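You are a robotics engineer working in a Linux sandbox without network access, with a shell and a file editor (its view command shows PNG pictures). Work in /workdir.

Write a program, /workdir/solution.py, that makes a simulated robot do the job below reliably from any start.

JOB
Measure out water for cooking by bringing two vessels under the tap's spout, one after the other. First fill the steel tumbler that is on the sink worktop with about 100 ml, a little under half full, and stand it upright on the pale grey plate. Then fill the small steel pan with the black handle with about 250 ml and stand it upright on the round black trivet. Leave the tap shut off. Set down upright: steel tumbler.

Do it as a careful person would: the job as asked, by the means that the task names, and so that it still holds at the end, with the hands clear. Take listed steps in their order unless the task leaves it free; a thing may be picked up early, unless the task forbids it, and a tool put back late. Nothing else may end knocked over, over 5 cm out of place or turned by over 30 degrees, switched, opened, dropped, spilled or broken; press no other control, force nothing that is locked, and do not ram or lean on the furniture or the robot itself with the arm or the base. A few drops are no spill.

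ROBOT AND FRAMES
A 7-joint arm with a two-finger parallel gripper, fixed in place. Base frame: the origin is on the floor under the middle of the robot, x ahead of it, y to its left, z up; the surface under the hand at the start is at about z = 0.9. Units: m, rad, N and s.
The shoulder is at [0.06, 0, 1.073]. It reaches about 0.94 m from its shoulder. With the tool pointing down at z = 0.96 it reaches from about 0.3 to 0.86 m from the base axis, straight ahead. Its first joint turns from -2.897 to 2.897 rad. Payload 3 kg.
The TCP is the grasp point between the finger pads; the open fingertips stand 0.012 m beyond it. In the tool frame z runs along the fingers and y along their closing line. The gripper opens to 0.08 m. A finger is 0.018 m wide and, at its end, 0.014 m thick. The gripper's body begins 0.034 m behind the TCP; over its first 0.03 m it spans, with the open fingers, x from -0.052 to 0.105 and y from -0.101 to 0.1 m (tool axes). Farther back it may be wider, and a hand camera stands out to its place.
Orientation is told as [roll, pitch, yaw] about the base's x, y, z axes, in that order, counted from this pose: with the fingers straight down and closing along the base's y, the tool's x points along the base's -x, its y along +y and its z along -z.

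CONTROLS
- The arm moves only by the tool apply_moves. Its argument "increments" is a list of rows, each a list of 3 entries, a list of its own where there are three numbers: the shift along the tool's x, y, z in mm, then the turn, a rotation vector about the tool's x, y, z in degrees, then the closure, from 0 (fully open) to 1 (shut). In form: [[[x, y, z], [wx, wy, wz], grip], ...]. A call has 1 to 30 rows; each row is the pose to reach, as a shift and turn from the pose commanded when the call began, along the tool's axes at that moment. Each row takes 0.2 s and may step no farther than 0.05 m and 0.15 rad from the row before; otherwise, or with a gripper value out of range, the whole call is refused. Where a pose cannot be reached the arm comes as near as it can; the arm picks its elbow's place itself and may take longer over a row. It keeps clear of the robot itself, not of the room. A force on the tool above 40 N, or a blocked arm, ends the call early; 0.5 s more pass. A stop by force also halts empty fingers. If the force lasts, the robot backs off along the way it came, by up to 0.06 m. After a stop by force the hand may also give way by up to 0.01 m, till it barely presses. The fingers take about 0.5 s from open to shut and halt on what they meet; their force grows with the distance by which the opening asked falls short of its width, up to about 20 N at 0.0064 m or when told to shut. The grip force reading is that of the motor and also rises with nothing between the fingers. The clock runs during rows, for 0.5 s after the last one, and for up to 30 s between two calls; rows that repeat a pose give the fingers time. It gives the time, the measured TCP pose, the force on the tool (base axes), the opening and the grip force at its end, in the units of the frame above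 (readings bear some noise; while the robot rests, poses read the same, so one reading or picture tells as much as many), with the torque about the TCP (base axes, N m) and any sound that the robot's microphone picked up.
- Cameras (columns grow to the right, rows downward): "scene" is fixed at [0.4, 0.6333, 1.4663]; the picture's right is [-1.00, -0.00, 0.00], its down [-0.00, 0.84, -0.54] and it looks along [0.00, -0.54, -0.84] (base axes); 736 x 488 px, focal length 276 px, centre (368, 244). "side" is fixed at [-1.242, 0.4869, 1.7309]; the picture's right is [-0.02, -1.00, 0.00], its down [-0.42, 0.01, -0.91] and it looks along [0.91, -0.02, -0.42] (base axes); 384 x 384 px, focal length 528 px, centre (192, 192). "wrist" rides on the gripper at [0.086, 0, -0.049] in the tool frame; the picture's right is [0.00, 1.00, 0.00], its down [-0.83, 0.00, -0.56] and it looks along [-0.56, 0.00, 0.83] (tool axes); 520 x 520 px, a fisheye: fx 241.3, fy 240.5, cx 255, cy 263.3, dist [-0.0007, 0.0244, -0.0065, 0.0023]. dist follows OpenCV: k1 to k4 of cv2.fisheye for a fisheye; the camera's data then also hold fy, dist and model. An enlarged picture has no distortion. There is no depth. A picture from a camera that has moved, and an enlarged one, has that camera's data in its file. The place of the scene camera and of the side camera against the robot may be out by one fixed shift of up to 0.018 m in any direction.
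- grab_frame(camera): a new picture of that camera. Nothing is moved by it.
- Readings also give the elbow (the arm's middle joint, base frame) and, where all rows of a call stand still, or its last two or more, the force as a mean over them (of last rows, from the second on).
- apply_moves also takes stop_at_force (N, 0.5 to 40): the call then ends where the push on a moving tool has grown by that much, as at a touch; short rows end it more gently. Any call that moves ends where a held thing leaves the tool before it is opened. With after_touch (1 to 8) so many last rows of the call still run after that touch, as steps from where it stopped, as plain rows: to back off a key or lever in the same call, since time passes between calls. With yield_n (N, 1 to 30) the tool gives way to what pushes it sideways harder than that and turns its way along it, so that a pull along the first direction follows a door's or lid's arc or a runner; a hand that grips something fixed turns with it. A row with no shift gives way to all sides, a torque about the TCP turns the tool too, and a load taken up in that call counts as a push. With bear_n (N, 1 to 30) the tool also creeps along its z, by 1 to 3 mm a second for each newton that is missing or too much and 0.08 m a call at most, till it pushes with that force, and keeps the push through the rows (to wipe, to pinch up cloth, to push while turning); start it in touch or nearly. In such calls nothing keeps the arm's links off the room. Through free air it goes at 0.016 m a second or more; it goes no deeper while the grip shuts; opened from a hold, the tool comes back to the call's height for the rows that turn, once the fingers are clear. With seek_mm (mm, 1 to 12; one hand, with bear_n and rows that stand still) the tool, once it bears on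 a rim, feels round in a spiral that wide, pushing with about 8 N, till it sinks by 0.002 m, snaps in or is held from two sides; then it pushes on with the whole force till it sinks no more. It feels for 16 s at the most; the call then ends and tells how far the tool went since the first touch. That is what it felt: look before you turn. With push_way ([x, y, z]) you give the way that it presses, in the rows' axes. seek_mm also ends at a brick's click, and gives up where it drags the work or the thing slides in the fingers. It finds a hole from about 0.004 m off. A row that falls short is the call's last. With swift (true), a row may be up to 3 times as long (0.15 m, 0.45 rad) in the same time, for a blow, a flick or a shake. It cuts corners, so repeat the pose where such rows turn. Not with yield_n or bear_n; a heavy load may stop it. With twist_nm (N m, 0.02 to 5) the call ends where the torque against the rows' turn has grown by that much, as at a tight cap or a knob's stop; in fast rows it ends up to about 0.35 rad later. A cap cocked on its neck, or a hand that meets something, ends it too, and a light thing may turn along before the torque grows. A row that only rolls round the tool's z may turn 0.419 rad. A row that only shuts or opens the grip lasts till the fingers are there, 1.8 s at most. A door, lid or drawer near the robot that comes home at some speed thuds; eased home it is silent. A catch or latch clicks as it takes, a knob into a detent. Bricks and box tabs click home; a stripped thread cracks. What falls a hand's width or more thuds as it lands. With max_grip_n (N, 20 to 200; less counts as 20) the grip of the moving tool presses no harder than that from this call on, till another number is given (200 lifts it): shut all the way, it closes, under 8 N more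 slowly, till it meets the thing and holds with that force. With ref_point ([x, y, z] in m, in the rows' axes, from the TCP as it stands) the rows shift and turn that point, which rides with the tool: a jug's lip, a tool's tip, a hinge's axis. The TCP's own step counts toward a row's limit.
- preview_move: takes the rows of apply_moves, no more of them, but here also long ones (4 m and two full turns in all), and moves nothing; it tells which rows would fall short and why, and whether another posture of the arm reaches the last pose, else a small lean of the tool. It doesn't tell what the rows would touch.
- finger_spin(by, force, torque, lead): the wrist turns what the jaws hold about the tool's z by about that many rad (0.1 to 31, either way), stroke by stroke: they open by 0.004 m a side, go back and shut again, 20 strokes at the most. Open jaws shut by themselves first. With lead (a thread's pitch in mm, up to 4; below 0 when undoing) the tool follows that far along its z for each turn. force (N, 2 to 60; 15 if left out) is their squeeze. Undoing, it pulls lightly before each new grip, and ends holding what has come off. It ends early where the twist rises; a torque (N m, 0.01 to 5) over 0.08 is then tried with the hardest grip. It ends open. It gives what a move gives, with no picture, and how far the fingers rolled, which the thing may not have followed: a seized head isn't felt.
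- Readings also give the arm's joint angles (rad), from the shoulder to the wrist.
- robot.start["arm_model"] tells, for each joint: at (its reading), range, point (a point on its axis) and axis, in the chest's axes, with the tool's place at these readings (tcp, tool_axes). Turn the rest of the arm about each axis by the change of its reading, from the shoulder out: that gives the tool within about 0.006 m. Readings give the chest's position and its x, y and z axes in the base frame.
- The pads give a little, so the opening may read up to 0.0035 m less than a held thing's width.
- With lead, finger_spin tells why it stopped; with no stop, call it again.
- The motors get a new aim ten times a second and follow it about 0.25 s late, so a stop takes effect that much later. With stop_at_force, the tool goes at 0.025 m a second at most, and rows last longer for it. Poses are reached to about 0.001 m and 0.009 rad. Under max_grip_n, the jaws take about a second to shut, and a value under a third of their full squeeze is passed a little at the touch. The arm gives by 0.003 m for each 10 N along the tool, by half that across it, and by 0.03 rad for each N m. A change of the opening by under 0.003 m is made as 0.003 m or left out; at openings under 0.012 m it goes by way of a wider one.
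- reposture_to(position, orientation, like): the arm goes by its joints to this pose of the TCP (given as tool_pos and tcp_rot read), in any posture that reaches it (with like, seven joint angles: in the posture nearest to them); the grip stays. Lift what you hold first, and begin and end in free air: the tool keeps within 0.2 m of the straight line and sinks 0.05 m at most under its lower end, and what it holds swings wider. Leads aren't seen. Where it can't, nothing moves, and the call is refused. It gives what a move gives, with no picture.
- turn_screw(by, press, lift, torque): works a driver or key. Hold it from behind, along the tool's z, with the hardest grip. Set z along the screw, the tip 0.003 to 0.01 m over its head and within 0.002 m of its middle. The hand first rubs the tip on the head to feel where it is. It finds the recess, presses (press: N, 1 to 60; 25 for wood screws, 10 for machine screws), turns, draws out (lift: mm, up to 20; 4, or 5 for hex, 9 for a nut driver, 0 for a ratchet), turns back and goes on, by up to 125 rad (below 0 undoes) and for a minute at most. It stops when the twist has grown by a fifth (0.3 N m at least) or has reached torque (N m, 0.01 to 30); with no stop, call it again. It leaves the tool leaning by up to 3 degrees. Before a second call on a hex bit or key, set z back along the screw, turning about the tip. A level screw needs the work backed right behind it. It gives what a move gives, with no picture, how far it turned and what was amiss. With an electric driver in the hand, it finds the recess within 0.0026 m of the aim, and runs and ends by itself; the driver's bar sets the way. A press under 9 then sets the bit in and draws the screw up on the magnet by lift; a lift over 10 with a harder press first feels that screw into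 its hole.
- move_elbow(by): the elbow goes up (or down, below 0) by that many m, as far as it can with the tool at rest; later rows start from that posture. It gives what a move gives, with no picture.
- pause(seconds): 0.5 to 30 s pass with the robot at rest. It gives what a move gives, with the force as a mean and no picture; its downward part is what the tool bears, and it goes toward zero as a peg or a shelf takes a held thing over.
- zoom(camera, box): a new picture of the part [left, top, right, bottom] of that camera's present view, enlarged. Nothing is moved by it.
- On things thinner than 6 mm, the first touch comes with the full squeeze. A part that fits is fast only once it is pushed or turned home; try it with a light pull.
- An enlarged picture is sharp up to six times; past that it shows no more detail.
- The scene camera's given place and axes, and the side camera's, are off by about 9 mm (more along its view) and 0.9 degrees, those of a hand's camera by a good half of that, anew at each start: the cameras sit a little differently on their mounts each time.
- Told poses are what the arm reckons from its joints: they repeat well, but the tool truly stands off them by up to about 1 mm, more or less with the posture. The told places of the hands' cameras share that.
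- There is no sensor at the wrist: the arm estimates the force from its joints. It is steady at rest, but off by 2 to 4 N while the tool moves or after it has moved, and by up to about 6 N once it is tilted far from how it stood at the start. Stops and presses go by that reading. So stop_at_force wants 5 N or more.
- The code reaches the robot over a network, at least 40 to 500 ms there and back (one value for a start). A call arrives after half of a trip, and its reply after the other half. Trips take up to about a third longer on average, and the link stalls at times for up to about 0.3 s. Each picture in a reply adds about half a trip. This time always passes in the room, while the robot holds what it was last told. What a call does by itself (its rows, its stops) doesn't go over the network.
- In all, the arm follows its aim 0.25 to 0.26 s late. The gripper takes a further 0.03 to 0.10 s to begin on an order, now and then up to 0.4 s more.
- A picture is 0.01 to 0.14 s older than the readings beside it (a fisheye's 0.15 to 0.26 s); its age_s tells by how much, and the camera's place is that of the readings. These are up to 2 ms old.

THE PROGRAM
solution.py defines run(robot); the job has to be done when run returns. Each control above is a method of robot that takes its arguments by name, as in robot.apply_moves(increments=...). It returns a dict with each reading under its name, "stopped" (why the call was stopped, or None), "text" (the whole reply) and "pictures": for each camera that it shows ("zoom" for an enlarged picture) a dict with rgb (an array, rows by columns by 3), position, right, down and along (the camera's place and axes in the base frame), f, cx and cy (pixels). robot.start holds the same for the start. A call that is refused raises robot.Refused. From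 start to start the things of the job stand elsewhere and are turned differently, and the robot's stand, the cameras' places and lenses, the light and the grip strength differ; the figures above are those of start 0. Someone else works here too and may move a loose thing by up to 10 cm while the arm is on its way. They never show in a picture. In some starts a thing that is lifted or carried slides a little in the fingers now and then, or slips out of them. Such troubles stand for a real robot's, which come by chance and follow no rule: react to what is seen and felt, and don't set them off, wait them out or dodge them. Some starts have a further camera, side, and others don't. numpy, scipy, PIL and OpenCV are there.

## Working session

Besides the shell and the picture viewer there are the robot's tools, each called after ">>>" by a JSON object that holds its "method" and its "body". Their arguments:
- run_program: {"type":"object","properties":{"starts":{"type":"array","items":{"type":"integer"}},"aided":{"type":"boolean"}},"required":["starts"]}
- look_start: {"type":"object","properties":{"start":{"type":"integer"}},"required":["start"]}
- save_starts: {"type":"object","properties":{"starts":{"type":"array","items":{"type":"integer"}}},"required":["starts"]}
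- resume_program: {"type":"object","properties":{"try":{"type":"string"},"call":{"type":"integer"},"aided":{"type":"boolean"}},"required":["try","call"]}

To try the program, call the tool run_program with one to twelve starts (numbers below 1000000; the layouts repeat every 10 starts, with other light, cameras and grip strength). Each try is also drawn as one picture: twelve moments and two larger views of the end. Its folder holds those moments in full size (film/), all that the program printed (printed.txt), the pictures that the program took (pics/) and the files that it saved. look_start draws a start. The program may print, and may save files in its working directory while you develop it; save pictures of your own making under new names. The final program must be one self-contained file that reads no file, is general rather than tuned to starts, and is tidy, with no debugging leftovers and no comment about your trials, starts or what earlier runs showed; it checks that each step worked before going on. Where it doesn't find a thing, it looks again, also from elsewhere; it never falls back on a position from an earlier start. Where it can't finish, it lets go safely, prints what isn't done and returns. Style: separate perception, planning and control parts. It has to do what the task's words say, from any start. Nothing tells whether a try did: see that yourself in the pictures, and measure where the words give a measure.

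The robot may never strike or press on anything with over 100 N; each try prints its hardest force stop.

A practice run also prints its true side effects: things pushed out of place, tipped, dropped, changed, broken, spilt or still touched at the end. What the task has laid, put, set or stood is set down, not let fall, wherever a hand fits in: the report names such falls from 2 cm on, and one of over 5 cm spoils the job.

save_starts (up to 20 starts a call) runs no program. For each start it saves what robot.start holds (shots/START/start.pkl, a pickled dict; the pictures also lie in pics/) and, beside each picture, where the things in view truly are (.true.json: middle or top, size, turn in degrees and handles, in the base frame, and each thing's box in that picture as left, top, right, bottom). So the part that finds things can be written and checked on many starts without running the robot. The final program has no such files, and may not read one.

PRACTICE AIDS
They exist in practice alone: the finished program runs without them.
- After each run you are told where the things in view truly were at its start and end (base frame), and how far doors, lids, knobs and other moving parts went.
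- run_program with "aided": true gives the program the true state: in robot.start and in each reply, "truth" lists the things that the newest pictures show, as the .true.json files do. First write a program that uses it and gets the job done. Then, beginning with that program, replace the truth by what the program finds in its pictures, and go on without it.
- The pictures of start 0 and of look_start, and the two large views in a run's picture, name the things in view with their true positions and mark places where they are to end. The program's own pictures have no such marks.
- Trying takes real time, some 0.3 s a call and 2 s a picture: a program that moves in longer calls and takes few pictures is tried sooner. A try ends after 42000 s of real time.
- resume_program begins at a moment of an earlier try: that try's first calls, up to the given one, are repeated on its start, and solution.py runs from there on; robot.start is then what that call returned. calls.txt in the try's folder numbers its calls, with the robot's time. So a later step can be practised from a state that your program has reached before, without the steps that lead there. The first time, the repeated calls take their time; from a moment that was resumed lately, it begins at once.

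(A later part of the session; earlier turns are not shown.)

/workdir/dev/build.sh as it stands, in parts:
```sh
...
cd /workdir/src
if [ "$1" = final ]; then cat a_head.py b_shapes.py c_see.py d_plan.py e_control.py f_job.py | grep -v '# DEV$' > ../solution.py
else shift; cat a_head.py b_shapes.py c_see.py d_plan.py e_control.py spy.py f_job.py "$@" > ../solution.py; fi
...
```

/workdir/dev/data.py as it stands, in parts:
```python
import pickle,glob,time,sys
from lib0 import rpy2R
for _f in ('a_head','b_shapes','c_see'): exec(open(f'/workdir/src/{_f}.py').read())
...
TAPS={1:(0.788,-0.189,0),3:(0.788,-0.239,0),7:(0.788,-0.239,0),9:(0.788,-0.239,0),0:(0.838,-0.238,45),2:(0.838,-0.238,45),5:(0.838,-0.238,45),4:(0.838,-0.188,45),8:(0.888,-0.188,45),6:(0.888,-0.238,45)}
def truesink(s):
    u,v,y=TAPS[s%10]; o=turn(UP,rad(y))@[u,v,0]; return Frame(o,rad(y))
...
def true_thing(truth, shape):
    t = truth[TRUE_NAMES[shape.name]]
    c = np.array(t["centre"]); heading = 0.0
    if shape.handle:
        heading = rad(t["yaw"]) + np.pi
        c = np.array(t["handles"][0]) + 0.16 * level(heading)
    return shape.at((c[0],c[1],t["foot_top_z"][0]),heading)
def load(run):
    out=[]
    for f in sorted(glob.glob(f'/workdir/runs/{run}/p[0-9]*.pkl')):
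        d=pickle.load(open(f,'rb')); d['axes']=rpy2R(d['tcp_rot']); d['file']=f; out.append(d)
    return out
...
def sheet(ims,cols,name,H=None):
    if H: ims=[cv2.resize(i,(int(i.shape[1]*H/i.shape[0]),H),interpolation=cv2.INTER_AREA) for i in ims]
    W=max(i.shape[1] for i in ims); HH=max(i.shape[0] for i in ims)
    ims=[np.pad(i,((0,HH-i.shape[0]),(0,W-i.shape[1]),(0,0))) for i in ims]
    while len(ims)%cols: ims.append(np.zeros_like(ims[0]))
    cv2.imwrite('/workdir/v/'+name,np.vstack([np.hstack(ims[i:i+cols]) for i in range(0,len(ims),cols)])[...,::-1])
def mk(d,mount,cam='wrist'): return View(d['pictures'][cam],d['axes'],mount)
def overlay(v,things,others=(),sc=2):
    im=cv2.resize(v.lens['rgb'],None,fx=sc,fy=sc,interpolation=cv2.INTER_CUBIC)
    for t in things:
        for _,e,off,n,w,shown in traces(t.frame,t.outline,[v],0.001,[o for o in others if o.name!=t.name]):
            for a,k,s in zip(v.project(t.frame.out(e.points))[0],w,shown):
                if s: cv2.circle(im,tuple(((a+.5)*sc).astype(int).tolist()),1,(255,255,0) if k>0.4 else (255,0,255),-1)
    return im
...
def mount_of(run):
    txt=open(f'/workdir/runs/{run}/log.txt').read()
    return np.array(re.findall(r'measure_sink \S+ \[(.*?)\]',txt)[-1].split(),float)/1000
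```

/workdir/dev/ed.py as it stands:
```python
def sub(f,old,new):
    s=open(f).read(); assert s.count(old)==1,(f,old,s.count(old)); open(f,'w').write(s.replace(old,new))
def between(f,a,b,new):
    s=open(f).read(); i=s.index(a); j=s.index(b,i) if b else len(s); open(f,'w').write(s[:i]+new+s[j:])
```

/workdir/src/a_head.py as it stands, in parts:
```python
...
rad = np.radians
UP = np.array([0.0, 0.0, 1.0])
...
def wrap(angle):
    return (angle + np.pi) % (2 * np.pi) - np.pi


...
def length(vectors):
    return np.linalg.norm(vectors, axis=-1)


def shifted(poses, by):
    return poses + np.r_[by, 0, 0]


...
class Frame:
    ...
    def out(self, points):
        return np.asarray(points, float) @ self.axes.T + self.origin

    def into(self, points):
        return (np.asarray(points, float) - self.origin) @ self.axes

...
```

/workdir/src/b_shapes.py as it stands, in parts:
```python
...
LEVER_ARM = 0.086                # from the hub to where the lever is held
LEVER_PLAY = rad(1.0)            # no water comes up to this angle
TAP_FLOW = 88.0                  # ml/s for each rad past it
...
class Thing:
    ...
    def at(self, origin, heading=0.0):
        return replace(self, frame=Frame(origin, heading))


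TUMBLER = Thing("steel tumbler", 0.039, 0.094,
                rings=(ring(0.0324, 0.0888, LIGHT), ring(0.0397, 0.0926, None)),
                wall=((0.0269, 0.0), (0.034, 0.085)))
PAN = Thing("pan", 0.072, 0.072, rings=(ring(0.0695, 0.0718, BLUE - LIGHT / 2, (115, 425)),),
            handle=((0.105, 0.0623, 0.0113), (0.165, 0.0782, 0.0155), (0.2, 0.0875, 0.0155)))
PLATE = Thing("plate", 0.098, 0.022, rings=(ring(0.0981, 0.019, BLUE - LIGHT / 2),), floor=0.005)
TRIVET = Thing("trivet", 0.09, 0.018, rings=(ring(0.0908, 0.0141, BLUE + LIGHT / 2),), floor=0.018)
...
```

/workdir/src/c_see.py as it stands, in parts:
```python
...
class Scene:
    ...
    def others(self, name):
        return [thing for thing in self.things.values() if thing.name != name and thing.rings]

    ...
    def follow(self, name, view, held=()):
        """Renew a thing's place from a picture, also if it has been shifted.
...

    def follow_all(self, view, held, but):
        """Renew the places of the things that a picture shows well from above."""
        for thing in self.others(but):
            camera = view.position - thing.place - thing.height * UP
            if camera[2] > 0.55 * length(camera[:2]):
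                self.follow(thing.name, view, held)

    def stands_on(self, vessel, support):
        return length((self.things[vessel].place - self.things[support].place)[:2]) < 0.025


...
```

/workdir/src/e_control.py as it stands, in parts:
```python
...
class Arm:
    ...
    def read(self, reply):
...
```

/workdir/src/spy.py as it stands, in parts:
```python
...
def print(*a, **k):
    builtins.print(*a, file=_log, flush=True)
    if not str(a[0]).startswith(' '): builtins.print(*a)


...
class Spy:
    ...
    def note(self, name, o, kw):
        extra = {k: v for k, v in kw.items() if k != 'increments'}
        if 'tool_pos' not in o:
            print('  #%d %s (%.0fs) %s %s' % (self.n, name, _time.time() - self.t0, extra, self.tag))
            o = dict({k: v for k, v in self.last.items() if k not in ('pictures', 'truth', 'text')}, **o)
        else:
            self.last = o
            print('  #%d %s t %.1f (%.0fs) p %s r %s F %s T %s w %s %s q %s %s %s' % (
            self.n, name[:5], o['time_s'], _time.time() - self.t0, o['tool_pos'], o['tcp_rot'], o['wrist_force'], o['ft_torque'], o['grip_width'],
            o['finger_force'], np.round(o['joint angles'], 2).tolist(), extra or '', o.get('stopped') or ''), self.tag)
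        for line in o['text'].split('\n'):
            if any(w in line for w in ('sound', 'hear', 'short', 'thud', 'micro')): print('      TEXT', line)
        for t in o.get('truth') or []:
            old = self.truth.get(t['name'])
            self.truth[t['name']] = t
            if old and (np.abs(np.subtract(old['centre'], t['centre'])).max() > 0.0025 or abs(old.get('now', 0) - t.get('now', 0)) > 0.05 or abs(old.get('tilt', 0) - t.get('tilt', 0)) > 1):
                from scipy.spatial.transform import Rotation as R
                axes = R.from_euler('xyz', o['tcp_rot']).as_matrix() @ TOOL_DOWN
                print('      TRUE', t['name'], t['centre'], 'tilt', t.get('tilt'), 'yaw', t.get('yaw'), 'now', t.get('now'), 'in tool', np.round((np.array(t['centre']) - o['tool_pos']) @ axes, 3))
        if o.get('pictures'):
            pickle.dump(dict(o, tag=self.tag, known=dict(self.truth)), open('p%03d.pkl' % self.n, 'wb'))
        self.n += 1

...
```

```bash
cd /workdir; for d in runs/022_*; do echo == $d; grep -E "SKEW|held lean|lever is|TRUE .*(lever)|flow |: [0-9]+ ml|stream [0-9]|approach broke|put_back|TRUE steel" $d/log.txt | cut -c1-150; done
```

```text
== runs/022_start16
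      TRUE tap lever [0.839, 0.417, 0.972] tilt None yaw None now 0.1 in tool [0.062 0.002 0.026]
      TRUE tap lever [0.839, 0.417, 0.972] tilt None yaw None now 0.2 in tool [0.062 0.001 0.026]
      TRUE tap lever [0.839, 0.417, 0.972] tilt None yaw None now 0.1 in tool [0.061 0.001 0.027]
   lever is -0.09 after -0.09
      TRUE tap lever [0.839, 0.417, 0.972] tilt None yaw None now -0.0 in tool [0.061 0.    0.028]
   lever is -0.28 after -0.19
      TRUE tap lever [0.837, 0.416, 0.972] tilt None yaw None now 5.1 in tool [0.061 0.001 0.027]
   lever is 5.00 after 5.00
   stream 0.3923076923076923
   SKEW 13
      TRUE steel tumbler [0.48, 0.621, 0.983] tilt 0 yaw 46.0 now None in tool [ 0.002 -0.     0.028]
      TRUE steel tumbler [0.642, 0.279, 0.951] tilt 36 yaw 13.0 now None in tool [ 0.001 -0.     0.028]
   held lean 12 0.77
      TRUE steel tumbler [0.666, 0.334, 0.951] tilt 37 yaw 12.0 now None in tool [0.002 0.    0.029]
      TRUE steel tumbler [0.641, 0.279, 0.951] tilt 37 yaw 12.0 now None in tool [ 0.001 -0.     0.028]
   flow 5.98 own 5.10 +- 0.49 lever 6.15 in stream 16.70
steel tumbler: 100 ml
      TRUE steel tumbler [0.302, 0.703, 1.024] tilt 1 yaw 81.0 now None in tool [0.002 0.    0.027]
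   held lean 14 0.57
      TRUE steel tumbler [0.287, 0.719, 0.988] tilt 2 yaw 81.0 now None in tool [0.001 0.001 0.028]
   held lean 13 0.55
      TRUE steel tumbler [0.29, 0.72, 0.953] tilt 2 yaw 81.0 now None in tool [0.001 0.    0.028]
      TRUE steel tumbler [0.291, 0.718, 0.952] tilt 0 yaw 81.0 now None in tool [ 0.004 -0.     0.028]
   approach broke pan 2 False False
   approach broke pan 1 False False
   flow 6.06 own 5.85 +- 0.09 lever 6.15 in stream 41.40
pan: 251 ml
      TRUE tap lever [0.839, 0.417, 0.972] tilt None yaw None now -0.0 in tool [ 0.062 -0.     0.025]
   lever is -0.08 after -5.08
   lever is -0.17 after -0.09
   stream 0.0
== runs/022_start17
      TRUE tap lever [0.788, -0.298, 0.972] tilt None yaw None now 0.2 in tool [0.062 0.003 0.024]
      TRUE tap lever [0.788, -0.298, 0.972] tilt None yaw None now 0.1 in tool [0.061 0.001 0.025]
   lever is -0.13 after -0.13
      TRUE tap lever [0.788, -0.298, 0.972] tilt None yaw None now -0.0 in tool [0.061 0.001 0.026]
   lever is -0.33 after -0.20
      TRUE tap lever [0.786, -0.298, 0.972] tilt None yaw None now 4.6 in tool [0.061 0.002 0.024]
   lever is 4.39 after 4.39
      TRUE tap lever [0.786, -0.298, 0.972] tilt None yaw None now 6.1 in tool [0.061 0.001 0.025]
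   lever is 5.80 after 1.41
   stream 0.47692307692307695
   SKEW 5
      TRUE steel tumbler [0.693, 0.106, 0.983] tilt 0 yaw 179.0 now None in tool [ 0.001 -0.     0.028]
      TRUE steel tumbler [0.549, -0.246, 0.952] tilt 45 yaw 163.0 now None in tool [0.001 0.    0.028]
   held lean 5 0.92
      TRUE steel tumbler [0.693, 0.107, 0.984] tilt 0 yaw -161.0 now None in tool [ 0.001 -0.001  0.028]
      TRUE steel tumbler [0.694, 0.105, 0.947] tilt 0 yaw -161.0 now None in tool [ 0.002 -0.     0.028]
      TRUE steel tumbler [0.694, 0.107, 0.983] tilt 0 yaw -161.0 now None in tool [ 0.012 -0.     0.025]
      TRUE steel tumbler [0.541, -0.249, 0.943] tilt 25 yaw 179.0 now None in tool [ 0.013 -0.001  0.025]
   held lean 27 0.9
      TRUE steel tumbler [0.599, -0.236, 0.944] tilt 25 yaw 179.0 now None in tool [0.013 0.    0.025]
      TRUE steel tumbler [0.54, -0.248, 0.945] tilt 25 yaw 179.0 now None in tool [ 0.012 -0.     0.025]
   flow 7.34 own 6.85 +- 1.15 lever 7.38 in stream 13.60
steel tumbler: 100 ml
      TRUE steel tumbler [0.589, 0.323, 1.021] tilt 0 yaw -70.0 now None in tool [ 0.012 -0.     0.025]
   held lean 28 0.93
      TRUE steel tumbler [0.581, 0.337, 0.987] tilt 0 yaw -69.0 now None in tool [ 0.013 -0.     0.025]
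   held lean 27 0.94
      TRUE steel tumbler [0.581, 0.338, 0.952] tilt 0 yaw -70.0 now None in tool [ 0.013 -0.     0.024]
   approach broke pan 1 False False
   flow 7.56 own 8.27 +- 0.35 lever 7.38 in stream 33.00
pan: 250 ml
      TRUE tap lever [0.786, -0.298, 0.972] tilt None yaw None now 6.4 in tool [0.059 0.001 0.028]
      TRUE tap lever [0.788, -0.298, 0.972] tilt None yaw None now 0.0 in tool [0.059 0.    0.029]
   lever is -0.35 after -6.15
   lever is -0.48 after -0.13
   stream 0.04230769230769231
== runs/022_start43
      TRUE tap lever [0.788, -0.298, 0.972] tilt None yaw None now 0.9 in tool [0.061 0.003 0.026]
      TRUE tap lever [0.788, -0.298, 0.972] tilt None yaw None now 0.3 in tool [0.06  0.001 0.027]
   lever is -0.60 after -0.60
      TRUE tap lever [0.788, -0.298, 0.972] tilt None yaw None now -0.0 in tool [0.06  0.001 0.028]
   lever is -0.93 after -0.33
      TRUE tap lever [0.786, -0.298, 0.972] tilt None yaw None now 4.9 in tool [0.06  0.002 0.027]
   lever is 4.80 after 4.80
      TRUE tap lever [0.786, -0.298, 0.972] tilt None yaw None now 5.7 in tool [0.06  0.002 0.027]
   lever is 5.54 after 0.74
   stream 0.4153846153846154
   SKEW 5
      TRUE steel tumbler [0.615, 0.121, 0.947] tilt 0 yaw -25.0 now None in tool [0.018 0.04  0.086]
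   approach broke steel tumbler 2 True True
      TRUE steel tumbler [0.615, 0.122, 0.982] tilt 0 yaw -25.0 now None in tool [-0.     0.001  0.028]
      TRUE steel tumbler [0.546, -0.247, 0.952] tilt 44 yaw -36.0 now None in tool [0.001 0.    0.028]
   held lean 4 0.99
      TRUE steel tumbler [0.613, 0.123, 0.983] tilt 1 yaw -4.0 now None in tool [-0.001  0.001  0.028]
      TRUE steel tumbler [0.614, 0.121, 0.948] tilt 1 yaw -5.0 now None in tool [0.    0.001 0.028]
   approach broke steel tumbler 3 False False
      TRUE steel tumbler [0.612, 0.122, 0.983] tilt 0 yaw -5.0 now None in tool [0.011 0.001 0.025]
      TRUE steel tumbler [0.538, -0.238, 0.945] tilt 25 yaw -17.0 now None in tool [0.011 0.    0.025]
   held lean 26 0.98
      TRUE steel tumbler [0.598, -0.236, 0.945] tilt 25 yaw -17.0 now None in tool [0.012 0.    0.026]
      TRUE steel tumbler [0.538, -0.237, 0.945] tilt 25 yaw -17.0 now None in tool [0.011 0.001 0.025]
   flow 7.03 own 7.36 +- 0.64 lever 6.98 in stream 14.30
steel tumbler: 101 ml
      TRUE steel tumbler [0.596, 0.259, 1.022] tilt 0 yaw 69.0 now None in tool [0.01  0.001 0.026]
   held lean 27 0.81
      TRUE steel tumbler [0.598, 0.276, 0.987] tilt 0 yaw 69.0 now None in tool [0.01  0.    0.026]
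   held lean 26 0.7
      TRUE steel tumbler [0.599, 0.276, 0.952] tilt 0 yaw 69.0 now None in tool [0.011 0.001 0.026]
   approach broke pan 1 False False
   flow 7.03 own 7.18 +- 0.17 lever 6.98 in stream 35.60
pan: 250 ml
      TRUE tap lever [0.786, -0.298, 0.972] tilt None yaw None now 6.3 in tool [0.058 0.001 0.031]
      TRUE tap lever [0.788, -0.298, 0.972] tilt None yaw None now 0.1 in tool [0.057 0.001 0.032]
   lever is -0.65 after -6.19
      TRUE tap lever [0.788, -0.298, 0.972] tilt None yaw None now -0.0 in tool [0.057 0.001 0.033]
   lever is -0.71 after -0.07
   stream 0.0
== runs/022_start46
      TRUE tap lever [0.838, 0.417, 0.972] tilt None yaw None now 1.8 in tool [0.063 0.002 0.019]
      TRUE tap lever [0.839, 0.417, 0.972] tilt None yaw None now 1.0 in tool [0.063 0.    0.019]
   lever is -0.85 after -0.85
      TRUE tap lever [0.839, 0.417, 0.972] tilt None yaw None now -0.0 in tool [0.063 0.001 0.02 ]
   lever is -1.79 after -0.94
   lever is -1.79 after 0.00
      TRUE tap lever [0.838, 0.416, 0.972] tilt None yaw None now 4.9 in tool [0.063 0.001 0.02 ]
   lever is 4.76 after 4.76
      TRUE tap lever [0.837, 0.416, 0.972] tilt None yaw None now 5.9 in tool [0.063 0.001 0.02 ]
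   lever is 5.75 after 0.99
      TRUE tap lever [0.837, 0.416, 0.972] tilt None yaw None now 6.0 in tool [0.063 0.001 0.02 ]
   stream 0.6653846153846154
   SKEW 13
      TRUE steel tumbler [0.48, 0.62, 0.982] tilt 0 yaw 45.0 now None in tool [ 0.005 -0.     0.028]
      TRUE steel tumbler [0.656, 0.279, 0.948] tilt 41 yaw 29.0 now None in tool [0.003 0.001 0.033]
   held lean 10 0.92
      TRUE steel tumbler [0.661, 0.34, 0.947] tilt 41 yaw 29.0 now None in tool [0.003 0.001 0.033]
      TRUE steel tumbler [0.656, 0.279, 0.946] tilt 41 yaw 29.0 now None in tool [0.003 0.    0.033]
   flow 7.38 own 7.82 +- 0.64 lever 7.30 in stream 13.50
steel tumbler: 100 ml
      TRUE steel tumbler [0.471, 0.402, 1.053] tilt 18 yaw 56.0 now None in tool [0.004 0.    0.032]
      TRUE steel tumbler [0.286, 0.699, 1.015] tilt 1 yaw 30.0 now None in tool [0.003 0.    0.033]
   held lean 11 0.56
      TRUE steel tumbler [0.29, 0.719, 0.983] tilt 1 yaw 29.0 now None in tool [0.003 0.    0.033]
   held lean 5 0.54
      TRUE steel tumbler [0.29, 0.719, 0.952] tilt 1 yaw 29.0 now None in tool [0.004 0.    0.033]
   approach broke pan 2 False False
   approach broke pan 1 False False
   flow 7.39 own 7.62 +- 0.28 lever 7.30 in stream 34.00
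pan: 251 ml
      TRUE tap lever [0.837, 0.415, 0.972] tilt None yaw None now 6.7 in tool [0.062 0.001 0.023]
      TRUE tap lever [0.839, 0.417, 0.972] tilt None yaw None now -0.0 in tool [0.062 0.    0.024]
   lever is -0.87 after -6.63
   lever is -0.92 after -0.05
   stream 0.03076923076923077
```

```bash
cd /workdir; for d in runs/022_*; do echo == $d; sed -n '/steel tumbler: 10/,/pan: 25/p' $d/log.txt | grep -E "follow pan|searched pan|locate pan|approach broke|TRUE milk|plan cost|grab" | cut -c1-170 | head -32; done
```

```text
== runs/022_start16
   plan cost 65.1 clear 0.002 at [29, 0, 42] swivel 0.40 end 0.38 [0.292 0.716 0.98 ] [128.  12.] [ 0.94  0.71  0.38  1.36 -0.08  1.   -0.97] top 1.086
  #50 grab_frame (248s) {'camera': 'wrist'} serve/stand/approach
   follow pan [0.3593 0.4875 0.9   ] 45.1 None
  #52 grab_frame (263s) {'camera': 'wrist'} serve/stand/approach
  #56 grab_frame (304s) {'camera': 'wrist'} serve
   follow pan [0.3593 0.4875 0.9   ] 45.1 None
   plan cost 14.9 clear 0.036 at [29, 0, 39] swivel 0.04 end -0.02 [0.264 0.392 0.949] [225.   0.] [ 1.11 -0.12 -0.02  2.56 -0.    0.7  -2.84] top 1.090
  #60 grab_frame (327s) {'camera': 'wrist'} serve/pick/pick/approach
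   follow pan [0.3613 0.4878 0.9   ] 45.1 0.83
      TRUE milk pan [0.338, 0.526, 0.948] tilt 3 yaw -136.0 now None in tool [ 0.145 -0.043  0.052]
  #62 grab_frame (336s) {'camera': 'wrist'} serve/pick/pick/approach
   follow pan [0.3588 0.4859 0.9   ] 44.7 0.06
   searched pan [0.25 0.52 0.9 ] 69.0 0.3
   approach broke pan 2 False False
      TRUE milk pan [0.34, 0.528, 0.949] tilt 0 yaw -136.0 now None in tool [ 0.15  -0.043  0.14 ]
   plan cost 6.1 clear 0.036 at [29, 0, 39] swivel 0.03 end -0.03 [0.266 0.392 0.949] [225.   0.] [ 1.11 -0.12 -0.03  2.56 -0.    0.7  -2.84] top 1.089
  #65 grab_frame (347s) {'camera': 'wrist'} serve/pick/pick/approach
   follow pan [0.3659 0.4898 0.9   ] 44.6 0.03
   searched pan [0.2941 0.3677 0.9   ] 70.9 0.33
   approach broke pan 1 False False
   plan cost 5.5 clear 0.079 at [23, 1, 3] swivel 0.10 end 0.10 [0.308 0.409 1.22 ] [135.   0.] [ 0.91 -0.26  0.1   1.97  0.03  1.43 -1.36] top 1.220
  #68 grab_frame (361s) {'camera': 'wrist'} serve/pick/pick/approach/find
   plan cost 9.7 clear 0.038 at [23, 1, 3] swivel 0.27 end 0.27 [0.174 0.514 1.2  ] [45.  0.] [ 1.07 -0.12  0.27  1.87  0.03  1.39  0.54] top 1.215
  #70 grab_frame (371s) {'camera': 'wrist'} serve/pick/pick/approach/find
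   plan cost 4.2 clear 0.049 at [0, 1, 3] swivel 0.11 end -0.00 [0.287 0.43  1.22 ] [-35.   0.] [ 1.09 -0.24 -0.    1.95 -0.    1.43  1.69] top 1.230
  #73 grab_frame (384s) {'camera': 'wrist'} serve/pick/pick/approach/find
   locate pan [([0.395, 0.576, 0.9], 0.89)]
   plan cost 31.5 clear 0.036 at [29, 0, 39] swivel 0.13 end -0.12 [0.298 0.483 0.949] [224.   0.] [ 1.24  0.13 -0.12  2.24  0.02  0.77 -2.81] top 1.212
  #76 grab_frame (411s) {'camera': 'wrist'} serve/pick/pick/approach
   follow pan [0.3965 0.577  0.9   ] 43.7 0.93
  #78 grab_frame (422s) {'camera': 'wrist'} serve/pick/pick/approach
   follow pan [0.3971 0.577  0.9   ] 43.7 0.87
== runs/022_start17
   plan cost 61.8 clear 0.002 at [29, 0, 42] swivel 0.37 end 0.20 [0.579 0.34  0.98 ] [121.  25.] [ 0.29  0.34  0.2   1.89  0.44  1.   -1.88] top 1.092
  #68 grab_frame (378s) {'camera': 'wrist'} serve/stand/approach
  #70 grab_frame (394s) {'camera': 'wrist'} serve/stand/approach
  #74 grab_frame (444s) {'camera': 'wrist'} serve
   plan cost 13.7 clear 0.036 at [29, 0, 36] swivel 0.17 end 0.06 [0.539 0.094 0.949] [5. 0.] [ 0.13  0.    0.06  2.41 -0.    0.72  0.1 ] top 1.165
  #77 grab_frame (494s) {'camera': 'wrist'} serve/pick/pick/approach
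   follow pan [0.4066 0.0835 0.9   ] 184.9 0.46
   searched pan [ 0.4931 -0.0576  0.9   ] 134.7 0.21
   approach broke pan 1 False False
   plan cost 5.2 clear 0.098 at [0, 1, 36] swivel 0.11 end -0.11 [0.408 0.073 1.22 ] [90.  0.] [ 0.36 -0.64 -0.11  2.29 -0.07  1.49 -1.3 ] top 1.220
  #80 grab_frame (531s) {'camera': 'wrist'} serve/pick/pick/approach/find
   plan cost 8.3 clear 0.075 at [23, 1, 3] swivel 0.36 end 0.36 [0.388 0.243 1.2  ] [0. 0.] [ 0.19 -0.52  0.36  2.22  0.18  1.42  0.47] top 1.214
  #82 grab_frame (561s) {'camera': 'wrist'} serve/pick/pick/approach/find
   plan cost 3.3 clear 0.111 at [23, 1, 0] swivel 0.05 end 0.05 [0.408 0.103 1.22 ] [-80.   0.] [ 0.22 -0.62  0.05  2.27  0.03  1.48  1.65] top 1.220
  #85 grab_frame (595s) {'camera': 'wrist'} serve/pick/pick/approach/find
   locate pan [([0.415, 0.084, 0.9], 0.81), ([0.515, 0.326, 0.905], 0.32)]
   plan cost 11.8 clear 0.036 at [29, 0, 39] swivel 0.18 end -0.18 [0.549 0.096 0.949] [5. 0.] [ 0.38  0.03 -0.18  2.38  0.01  0.73  0.1 ] top 1.213
  #87 grab_frame (629s) {'camera': 'wrist'} serve/pick/pick/approach
   follow pan [0.4154 0.0843 0.9   ] 184.7 0.92
  #89 grab_frame (656s) {'camera': 'wrist'} serve/pick/pick/approach
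   follow pan [0.4148 0.0843 0.9   ] 184.7 0.78
      TRUE milk pan [0.492, 0.087, 0.983] tilt 1 yaw 5.0 now None in tool [ 0.059 -0.004  0.001]
   plan cost 26.1 clear 0.025 at [23, 1, 42] swivel 0.52 end -0.44 [ 0.465 -0.315  0.97 ] [-150.   -8.] [-0.25  0.02 -0.44  2.35  0.2   0.74  1.78] top 1.036
      TRUE milk pan [0.44, -0.325, 0.976] tilt 7 yaw -149.0 now None in tool [ 0.06  -0.003  0.001]
      TRUE milk pan [0.514, -0.282, 0.979] tilt 8 yaw -150.0 now None in tool [ 0.059 -0.004  0.001]
      TRUE milk pan [0.44, -0.325, 0.976] tilt 7 yaw -150.0 now None in tool [ 0.059 -0.004  0.002]
== runs/022_start43
   plan cost 61.9 clear 0.002 at [29, 0, 42] swivel 0.32 end 0.19 [0.599 0.277 0.98 ] [85. 25.] [ 0.23  0.21  0.19  2.12  0.56  0.68 -1.49] top 1.068
  #82 grab_frame (454s) {'camera': 'wrist'} serve/stand/approach
   follow pan [0.498  0.0903 0.9   ] 4.4 None
  #84 grab_frame (479s) {'camera': 'wrist'} serve/stand/approach
  #88 grab_frame (536s) {'camera': 'wrist'} serve
   follow pan [0.498  0.0903 0.9   ] 4.4 None
   plan cost 21.2 clear 0.036 at [29, 0, 39] swivel 0.17 end -0.05 [0.363 0.08  0.949] [184.   0.] [ 0.3  -0.54 -0.05  2.95 -0.04  0.73 -2.93] top 1.099
  #91 grab_frame (577s) {'camera': 'wrist'} serve/pick/pick/approach
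   follow pan [0.4995 0.0897 0.9   ] 2.7 0.5
   searched pan [ 0.4309 -0.019   0.9   ] 77.7 0.26
   approach broke pan 1 False False
   plan cost 6.1 clear 0.064 at [23, 1, 0] swivel 0.20 end 0.20 [0.406 0.072 1.22 ] [90.  0.] [-0.07 -0.66  0.2   2.29  0.12  1.5  -1.49] top 1.220
  #94 grab_frame (611s) {'camera': 'wrist'} serve/pick/pick/approach/find
   plan cost 14.3 clear 0.051 at [23, 1, 3] swivel 0.53 end 0.53 [0.386 0.242 1.2  ] [0. 0.] [-0.05 -0.58  0.53  2.22  0.29  1.45  0.37] top 1.206
  #96 grab_frame (641s) {'camera': 'wrist'} serve/pick/pick/approach/find
   plan cost 3.3 clear 0.111 at [23, 1, 0] swivel 0.05 end 0.05 [0.406 0.102 1.22 ] [-80.   0.] [ 0.22 -0.62  0.05  2.28  0.03  1.48  1.65] top 1.220
  #99 grab_frame (680s) {'camera': 'wrist'} serve/pick/pick/approach/find
   locate pan [([0.499, 0.091, 0.9], 0.81)]
   plan cost 42.9 clear 0.036 at [29, 0, 36] swivel 0.50 end -0.50 [0.364 0.091 0.949] [180.   0.] [ 0.71 -0.58 -0.5   2.93 -0.39  0.77 -2.58] top 1.206
  #102 grab_frame (747s) {'camera': 'wrist'} serve/pick/pick/approach
   follow pan [0.4995 0.0893 0.9   ] 0.0 0.84
  #104 grab_frame (774s) {'camera': 'wrist'} serve/pick/pick/approach
   follow pan [0.5007 0.0884 0.9   ] 0.1 0.7
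      TRUE milk pan [0.423, 0.094, 0.983] tilt 0 yaw -179.0 now None in tool [ 0.058 -0.005  0.001]
   plan cost 25.6 clear 0.025 at [23, 1, 42] swivel 0.57 end -0.57 [ 0.519 -0.103  0.97 ] [120.  -8.] [ 0.36 -0.14 -0.57  2.52 -0.29  0.67 -2.08] top 1.022
      TRUE milk pan [0.51, -0.076, 0.977] tilt 7 yaw 121.0 now None in tool [ 0.057 -0.005  0.001]
      TRUE milk pan [0.551, -0.151, 0.978] tilt 8 yaw 121.0 now None in tool [ 0.058 -0.005  0.001]
      TRUE milk pan [0.509, -0.075, 0.977] tilt 7 yaw 121.0 now None in tool [ 0.057 -0.005  0.001]
== runs/022_start46
   plan cost 65.5 clear 0.002 at [29, 0, 42] swivel 0.32 end 0.24 [0.289 0.716 0.98 ] [78. 10.] [ 1.08  0.64  0.24  1.44 -0.16  0.9  -0.02] top 1.099
  #50 grab_frame (479s) {'camera': 'wrist'} serve/stand/approach
   follow pan [0.3592 0.4886 0.9   ] 45.1 None
  #52 grab_frame (503s) {'camera': 'wrist'} serve/stand/approach
  #56 grab_frame (555s) {'camera': 'wrist'} serve
   follow pan [0.3592 0.4886 0.9   ] 45.1 None
   plan cost 19.8 clear 0.036 at [29, 0, 39] swivel 0.13 end 0.03 [0.264 0.393 0.949] [225.   0.] [ 1.07 -0.12  0.03  2.56  0.01  0.7  -2.84] top 1.099
  #60 grab_frame (599s) {'camera': 'wrist'} serve/pick/pick/approach
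   follow pan [0.3602 0.4884 0.9   ] 45.0 0.8
      TRUE milk pan [0.355, 0.476, 0.949] tilt 0 yaw -135.0 now None in tool [0.123 0.005 0.05 ]
  #62 grab_frame (620s) {'camera': 'wrist'} serve/pick/pick/approach
   follow pan [0.3633 0.4867 0.9   ] 44.8 0.19
   searched pan [0.2584 0.47   0.9   ] 47.2 0.23
   approach broke pan 2 False False
   plan cost 6.1 clear 0.036 at [29, 0, 39] swivel 0.03 end 0.03 [0.265 0.393 0.949] [225.   0.] [ 1.06 -0.12  0.03  2.56  0.01  0.7  -2.84] top 1.089
  #65 grab_frame (632s) {'camera': 'wrist'} serve/pick/pick/approach
   follow pan [0.3531 0.4861 0.9   ] 48.3 0.17
   searched pan [0.3756 0.3776 0.9   ] 123.7 0.27
   approach broke pan 1 False False
   plan cost 5.7 clear 0.076 at [23, 1, 3] swivel 0.13 end 0.13 [0.307 0.411 1.22 ] [135.   0.] [ 0.88 -0.26  0.13  1.97  0.03  1.43 -1.36] top 1.220
  #68 grab_frame (647s) {'camera': 'wrist'} serve/pick/pick/approach/find
   plan cost 10.2 clear 0.036 at [23, 1, 3] swivel 0.36 end 0.36 [0.172 0.517 1.2  ] [45.  0.] [ 0.97 -0.12  0.36  1.86  0.04  1.39  0.54] top 1.219
  #70 grab_frame (658s) {'camera': 'wrist'} serve/pick/pick/approach/find
   plan cost 4.3 clear 0.049 at [0, 1, 3] swivel 0.10 end 0.06 [0.285 0.432 1.22 ] [-35.   0.] [ 1.02 -0.23  0.06  1.95  0.01  1.43  1.69] top 1.220
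  #73 grab_frame (672s) {'camera': 'wrist'} serve/pick/pick/approach/find
   locate pan [([0.409, 0.527, 0.9], 0.77), ([0.244, 0.671, 0.905], 0.25), ([0.014, 0.592, 0.918], 0.2)]
   plan cost 32.9 clear 0.036 at [29, 0, 36] swivel 0.19 end -0.19 [0.313 0.432 0.949] [225.   0.] [ 1.23  0.04 -0.19  2.37  0.01  0.73 -2.89] top 1.210
  #76 grab_frame (700s) {'camera': 'wrist'} serve/pick/pick/approach
   follow pan [0.4103 0.5269 0.9   ] 44.6 0.79
  #78 grab_frame (711s) {'camera': 'wrist'} serve/pick/pick/approach
   follow pan [0.4106 0.527  0.9   ] 44.8 0.71
      TRUE milk pan [0.354, 0.477, 0.982] tilt 1 yaw -135.0 now None in tool [ 0.059 -0.004  0.001]
```

```bash
cd /workdir; for d in runs/022_start17 runs/022_start43; do echo == $d; grep -E "locate|follow pan|searched pan|measure_sink" $d/log.txt | cut -c1-170 | head -16; done; cd dev; cat > t22.py <<'EOF'
exec(open('data.py').read())
ims=[]
for run,n,pl,h in (('022_start17',77,(0.4066,0.0835,0.9),184.9),('022_start43',91,(0.4995,0.0897,0.9),2.7),('022_start16',65,(0.395,0.576,0.9),44),('022_start46',65,(0.41,0.527,0.9),44.6)):
    d=[d for d in load(run) if d['file'].endswith('p%03d.pkl'%n)][0]
    ims.append(overlay(mk(d,mount_of(run)),[PAN.at(pl,rad(h))]))
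sheet(ims,2,'t.png',H=700)
EOF
python3 t22.py
```

```text
== runs/022_start17
   measure_sink 0.63 [ 1.8  5.2  1.9  7.3 -2.4 -1.1]
   locate mixer [([0.677, 0.614, 0.9], 0.93)]
   locate bottle [([0.789, 0.164, 0.9], 0.83)]
   locate plate [([0.578, 0.342, 0.9], 0.97)]
   locate trivet [([0.336, 0.378, 0.9], 0.85)]
   locate pan [([0.415, 0.084, 0.9], 0.8)]
   locate steel tumbler [([0.695, 0.107, 0.9], 0.86), ([0.361, 0.297, 0.918], 0.44)]
   follow pan [0.4144 0.0844 0.9   ] 184.9 0.97
   follow pan [0.4095 0.0839 0.9   ] 184.8 0.8
   follow pan [0.4041 0.0808 0.9   ] 185.5 0.77
   follow pan [0.4041 0.0808 0.9   ] 185.5 None
   follow pan [0.4066 0.0835 0.9   ] 184.9 0.46
   searched pan [ 0.4931 -0.0576  0.9   ] 134.7 0.21
   locate pan [([0.415, 0.084, 0.9], 0.81), ([0.515, 0.326, 0.905], 0.32)]
   follow pan [0.4154 0.0843 0.9   ] 184.7 0.92
   follow pan [0.4148 0.0843 0.9   ] 184.7 0.78
== runs/022_start43
   measure_sink 0.60 [ 2.7  1.7 -7.6 -1.5 -2.6 -6.1]
   locate mixer [([0.681, 0.616, 0.9], 0.91)]
   locate bottle [([0.787, 0.163, 0.9], 0.93)]
   locate plate [([0.6, 0.281, 0.9], 0.93)]
   locate trivet [([0.385, 0.378, 0.9], 0.89)]
   locate pan [([0.499, 0.091, 0.9], 0.78), ([0.326, 0.407, 0.918], 0.21)]
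   locate steel tumbler [([0.653, 0.08, 0.9], 0.86), ([0.633, 0.311, 0.905], 0.33)]
   follow pan [0.4981 0.0907 0.9   ] 0.6 0.85
   follow pan [0.4981 0.0907 0.9   ] 0.6 None
   follow pan [0.4982 0.0904 0.9   ] 2.4 0.78
   follow pan [0.4983 0.0908 0.9   ] 4.4 0.76
   follow pan [0.4983 0.0908 0.9   ] 4.4 None
   follow pan [0.498  0.0903 0.9   ] 4.4 0.73
   follow pan [0.498  0.0903 0.9   ] 4.4 None
   follow pan [0.498  0.0903 0.9   ] 4.4 None
   follow pan [0.498  0.0903 0.9   ] 4.4 None
```

View /workdir/v/t.png

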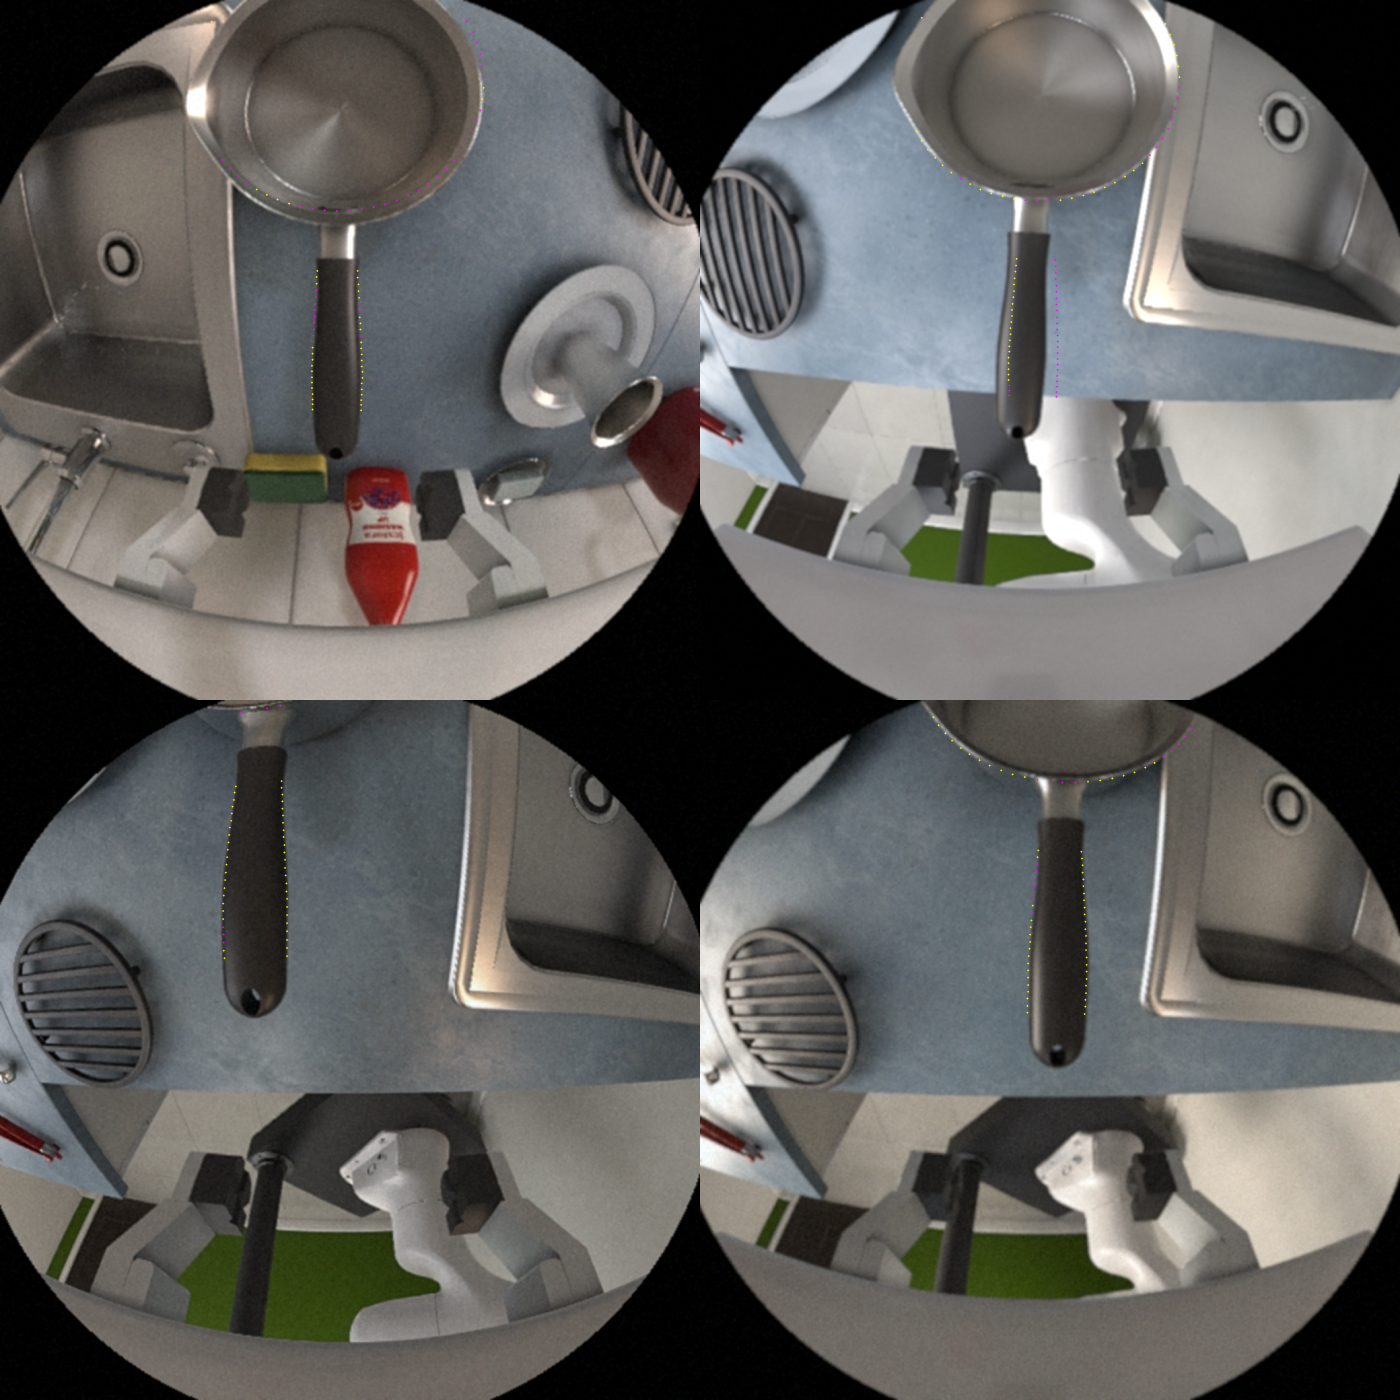

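```bash
cd /workdir/src; cat > /tmp/e.py <<'EOF'
exec(open('../dev/ed.py').read())
between('c_see.py','    def follow_all','    def stands_on','''    def glance(self, view, held, but):
        """Note which of the things that a picture shows from above have been shifted."""
        for thing in self.others(but):
            camera = view.position - thing.place - thing.height * UP
            if camera[2] > 0.55 * length(camera[:2]):
                self.follow(thing.name, view, held)
            if length(self.things[thing.name].place - thing.place) < 0.015:
                self.things[thing.name] = thing

''')
sub('f_job.py','follow_all','glance')
sub('b_shapes.py','LEVER_PLAY = rad(1.0)','LEVER_PLAY = rad(0.9)')
EOF
python3 /tmp/e.py; cat ../dev/fake.py; cd ..; python3 - <<'EOF'
import json,glob,numpy as np
exec(open('dev/data.py').read().replace('from lib0 import rpy2R',''))
for s in range(10):
    fs=glob.glob(f'shots/{s}/pics/*.true.json') or glob.glob(f'shots/{s}/*.true.json')
    T={}
    for f in fs:
        j=json.load(open(f)); j=j if isinstance(j,list) else j.get('things',j.get('truth',[]))
        for t in j: T[t['name']]=t
    sk=truesink(s); out=[]
    for sh in (TUMBLER,PAN,PLATE,TRIVET):
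        try:
            t=true_thing(T,sh); out.append('%s %s %s'%(sh.name[:5],np.round(sk.into(t.place)[:2],3),'%.0f'%np.degrees(wrap(t.frame.heading-sk.heading)) if sh.handle else ''))
        except Exception as e: out.append(sh.name+'?')
    print(s,TAPS[s],' | '.join(out))
EOF
```

```text
# kinematic stand-in for the robot, for checking the planning only
import sys,pickle,json,glob,os,time,numpy as np
from scipy.spatial.transform import Rotation
src=open('/workdir/solution.py').read()
ns={}; exec(src,ns)
from t1 import truesink
class Fake:
    Refused=Exception
    def __init__(s,n):
        s.start=pickle.load(open(f'/workdir/shots/{n}/start.pkl','rb')); s.K=ns['Kinematics'](s.start)
        s.q=np.array([s.start['joint angles']]); s.p=np.array(s.start['tool_pos']); s.R=Rotation.from_euler('xyz',s.start['tcp_rot']).as_matrix()@ns['TOOL_DOWN']
        s.T={}
        for f in glob.glob(f'/workdir/shots/{n}/pics/*.true.json'):
            for t in json.load(open(f))['things']: s.T[t['name']]=t
        F=truesink(n); s.T['tap spout']=dict(name='tap spout',centre=[0,0,0],pivot=F.out([0,0,1]),handles=[F.out([-0.19,0,1])])
        s.t=0; s.w=0.08; s.f=0; s.g=0
    def reply(s,**k):
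        p,R,_,_=s.K.forward(s.q)
        return dict(time_s=s.t,tool_pos=np.round(p[0],4).tolist(),tcp_rot=np.round(Rotation.from_matrix(R[0]@ns['TOOL_DOWN']).as_euler('xyz'),3).tolist(),wrist_force=[0,0,-0.07*s.t],ft_torque=[0,0,0],grip_width=s.w,finger_force=0,stopped=None,text='',truth=list(s.T.values()),**{'joint angles':s.q[0]},**k)
    def apply_moves(s,increments,**k):
        assert len(increments)<=30
        lp,lR=s.p,s.R
        for sh,w,g in increments:
            p=s.p+s.R@np.array(sh)/1000; R=s.R@Rotation.from_rotvec(w,degrees=True).as_matrix()
            assert np.linalg.norm(p-lp)<=0.05 and Rotation.from_matrix(lR.T@R).magnitude()<=0.15
            lp,lR=p,R
            old=ns['tool_axes']; ns['tool_axes']=lambda _:R[None]
            s.q,e=s.K.follow(s.q,np.r_[p,0,0][None]); ns['tool_axes']=old
            s.t+=0.2; s.w=0.08*(1-g)
        s.p,s.R=p,R; s.t+=0.8
        return s.reply()
    def reposture_to(s,position,orientation,like): s.q=np.array([like]); s.t+=2; return s.reply()
    def pause(s,seconds): s.t+=seconds+0.8; return s.reply()
    def grab_frame(s,camera): s.t+=0.4; return dict(text='',stopped=None,truth=list(s.T.values()),pictures={camera:s.start['pictures'][camera]})
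    def zoom(s,**k): return s.reply()
if __name__=='__main__':
    os.makedirs('/tmp/fk',exist_ok=True); os.chdir('/tmp/fk')
    for n in map(int,sys.argv[1:]):
        print('=====',n); r=Fake(n); t=time.time()
        try: ns['run'](r)
        except ns['Trouble'] as e: print('TROUBLE',e)
        print('robot time',r.t,'cpu',time.time()-t)
0 (0.838, -0.238, 45) steel [-0.135  0.371]  | pan [-0.288  0.328] 0 | plate [-0.191  0.577]  | trive [-0.426  0.562] 
1 (0.788, -0.189, 0) steel [-0.142  0.288]  | pan [-0.288  0.329] 0 | plate [-0.188  0.519]  | trive [-0.413  0.574] 
2 (0.838, -0.238, 45) steel [-0.154  0.284]  | pan [-0.288  0.328] 0 | plate [-0.188  0.519]  | trive [-0.437  0.626] 
3 (0.788, -0.239, 0) steel [-0.135  0.318]  | pan [-0.288  0.329] 0 | plate [-0.188  0.519]  | trive [-0.402  0.616] 
4 (0.838, -0.188, 45) steel [-0.158  0.385]  | pan [-0.288  0.328] 0 | plate [-0.17   0.556]  | trive [-0.408  0.594] 
5 (0.838, -0.238, 45) steel [-0.111  0.353]  | pan [-0.288  0.328] 0 | plate [-0.188  0.519]  | trive [-0.458  0.614] 
6 (0.888, -0.238, 45) steel [-0.109  0.337]  | pan [-0.288  0.329] 0 | plate [-0.174  0.541]  | trive [-0.447  0.581] 
7 (0.788, -0.239, 0) steel [-0.094  0.344]  | pan [-0.372  0.321] -175 | plate [-0.21  0.58]  | trive [-0.452  0.616] 
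8 (0.888, -0.188, 45) steel [-0.113  0.327]  | pan [-0.288  0.328] 0 | plate [-0.189  0.518]  | trive [-0.442  0.604] 
9 (0.788, -0.239, 0) steel [-0.118  0.341]  | pan [-0.288  0.329] 0 | plate [-0.184  0.572]  | trive [-0.412  0.575] 
```

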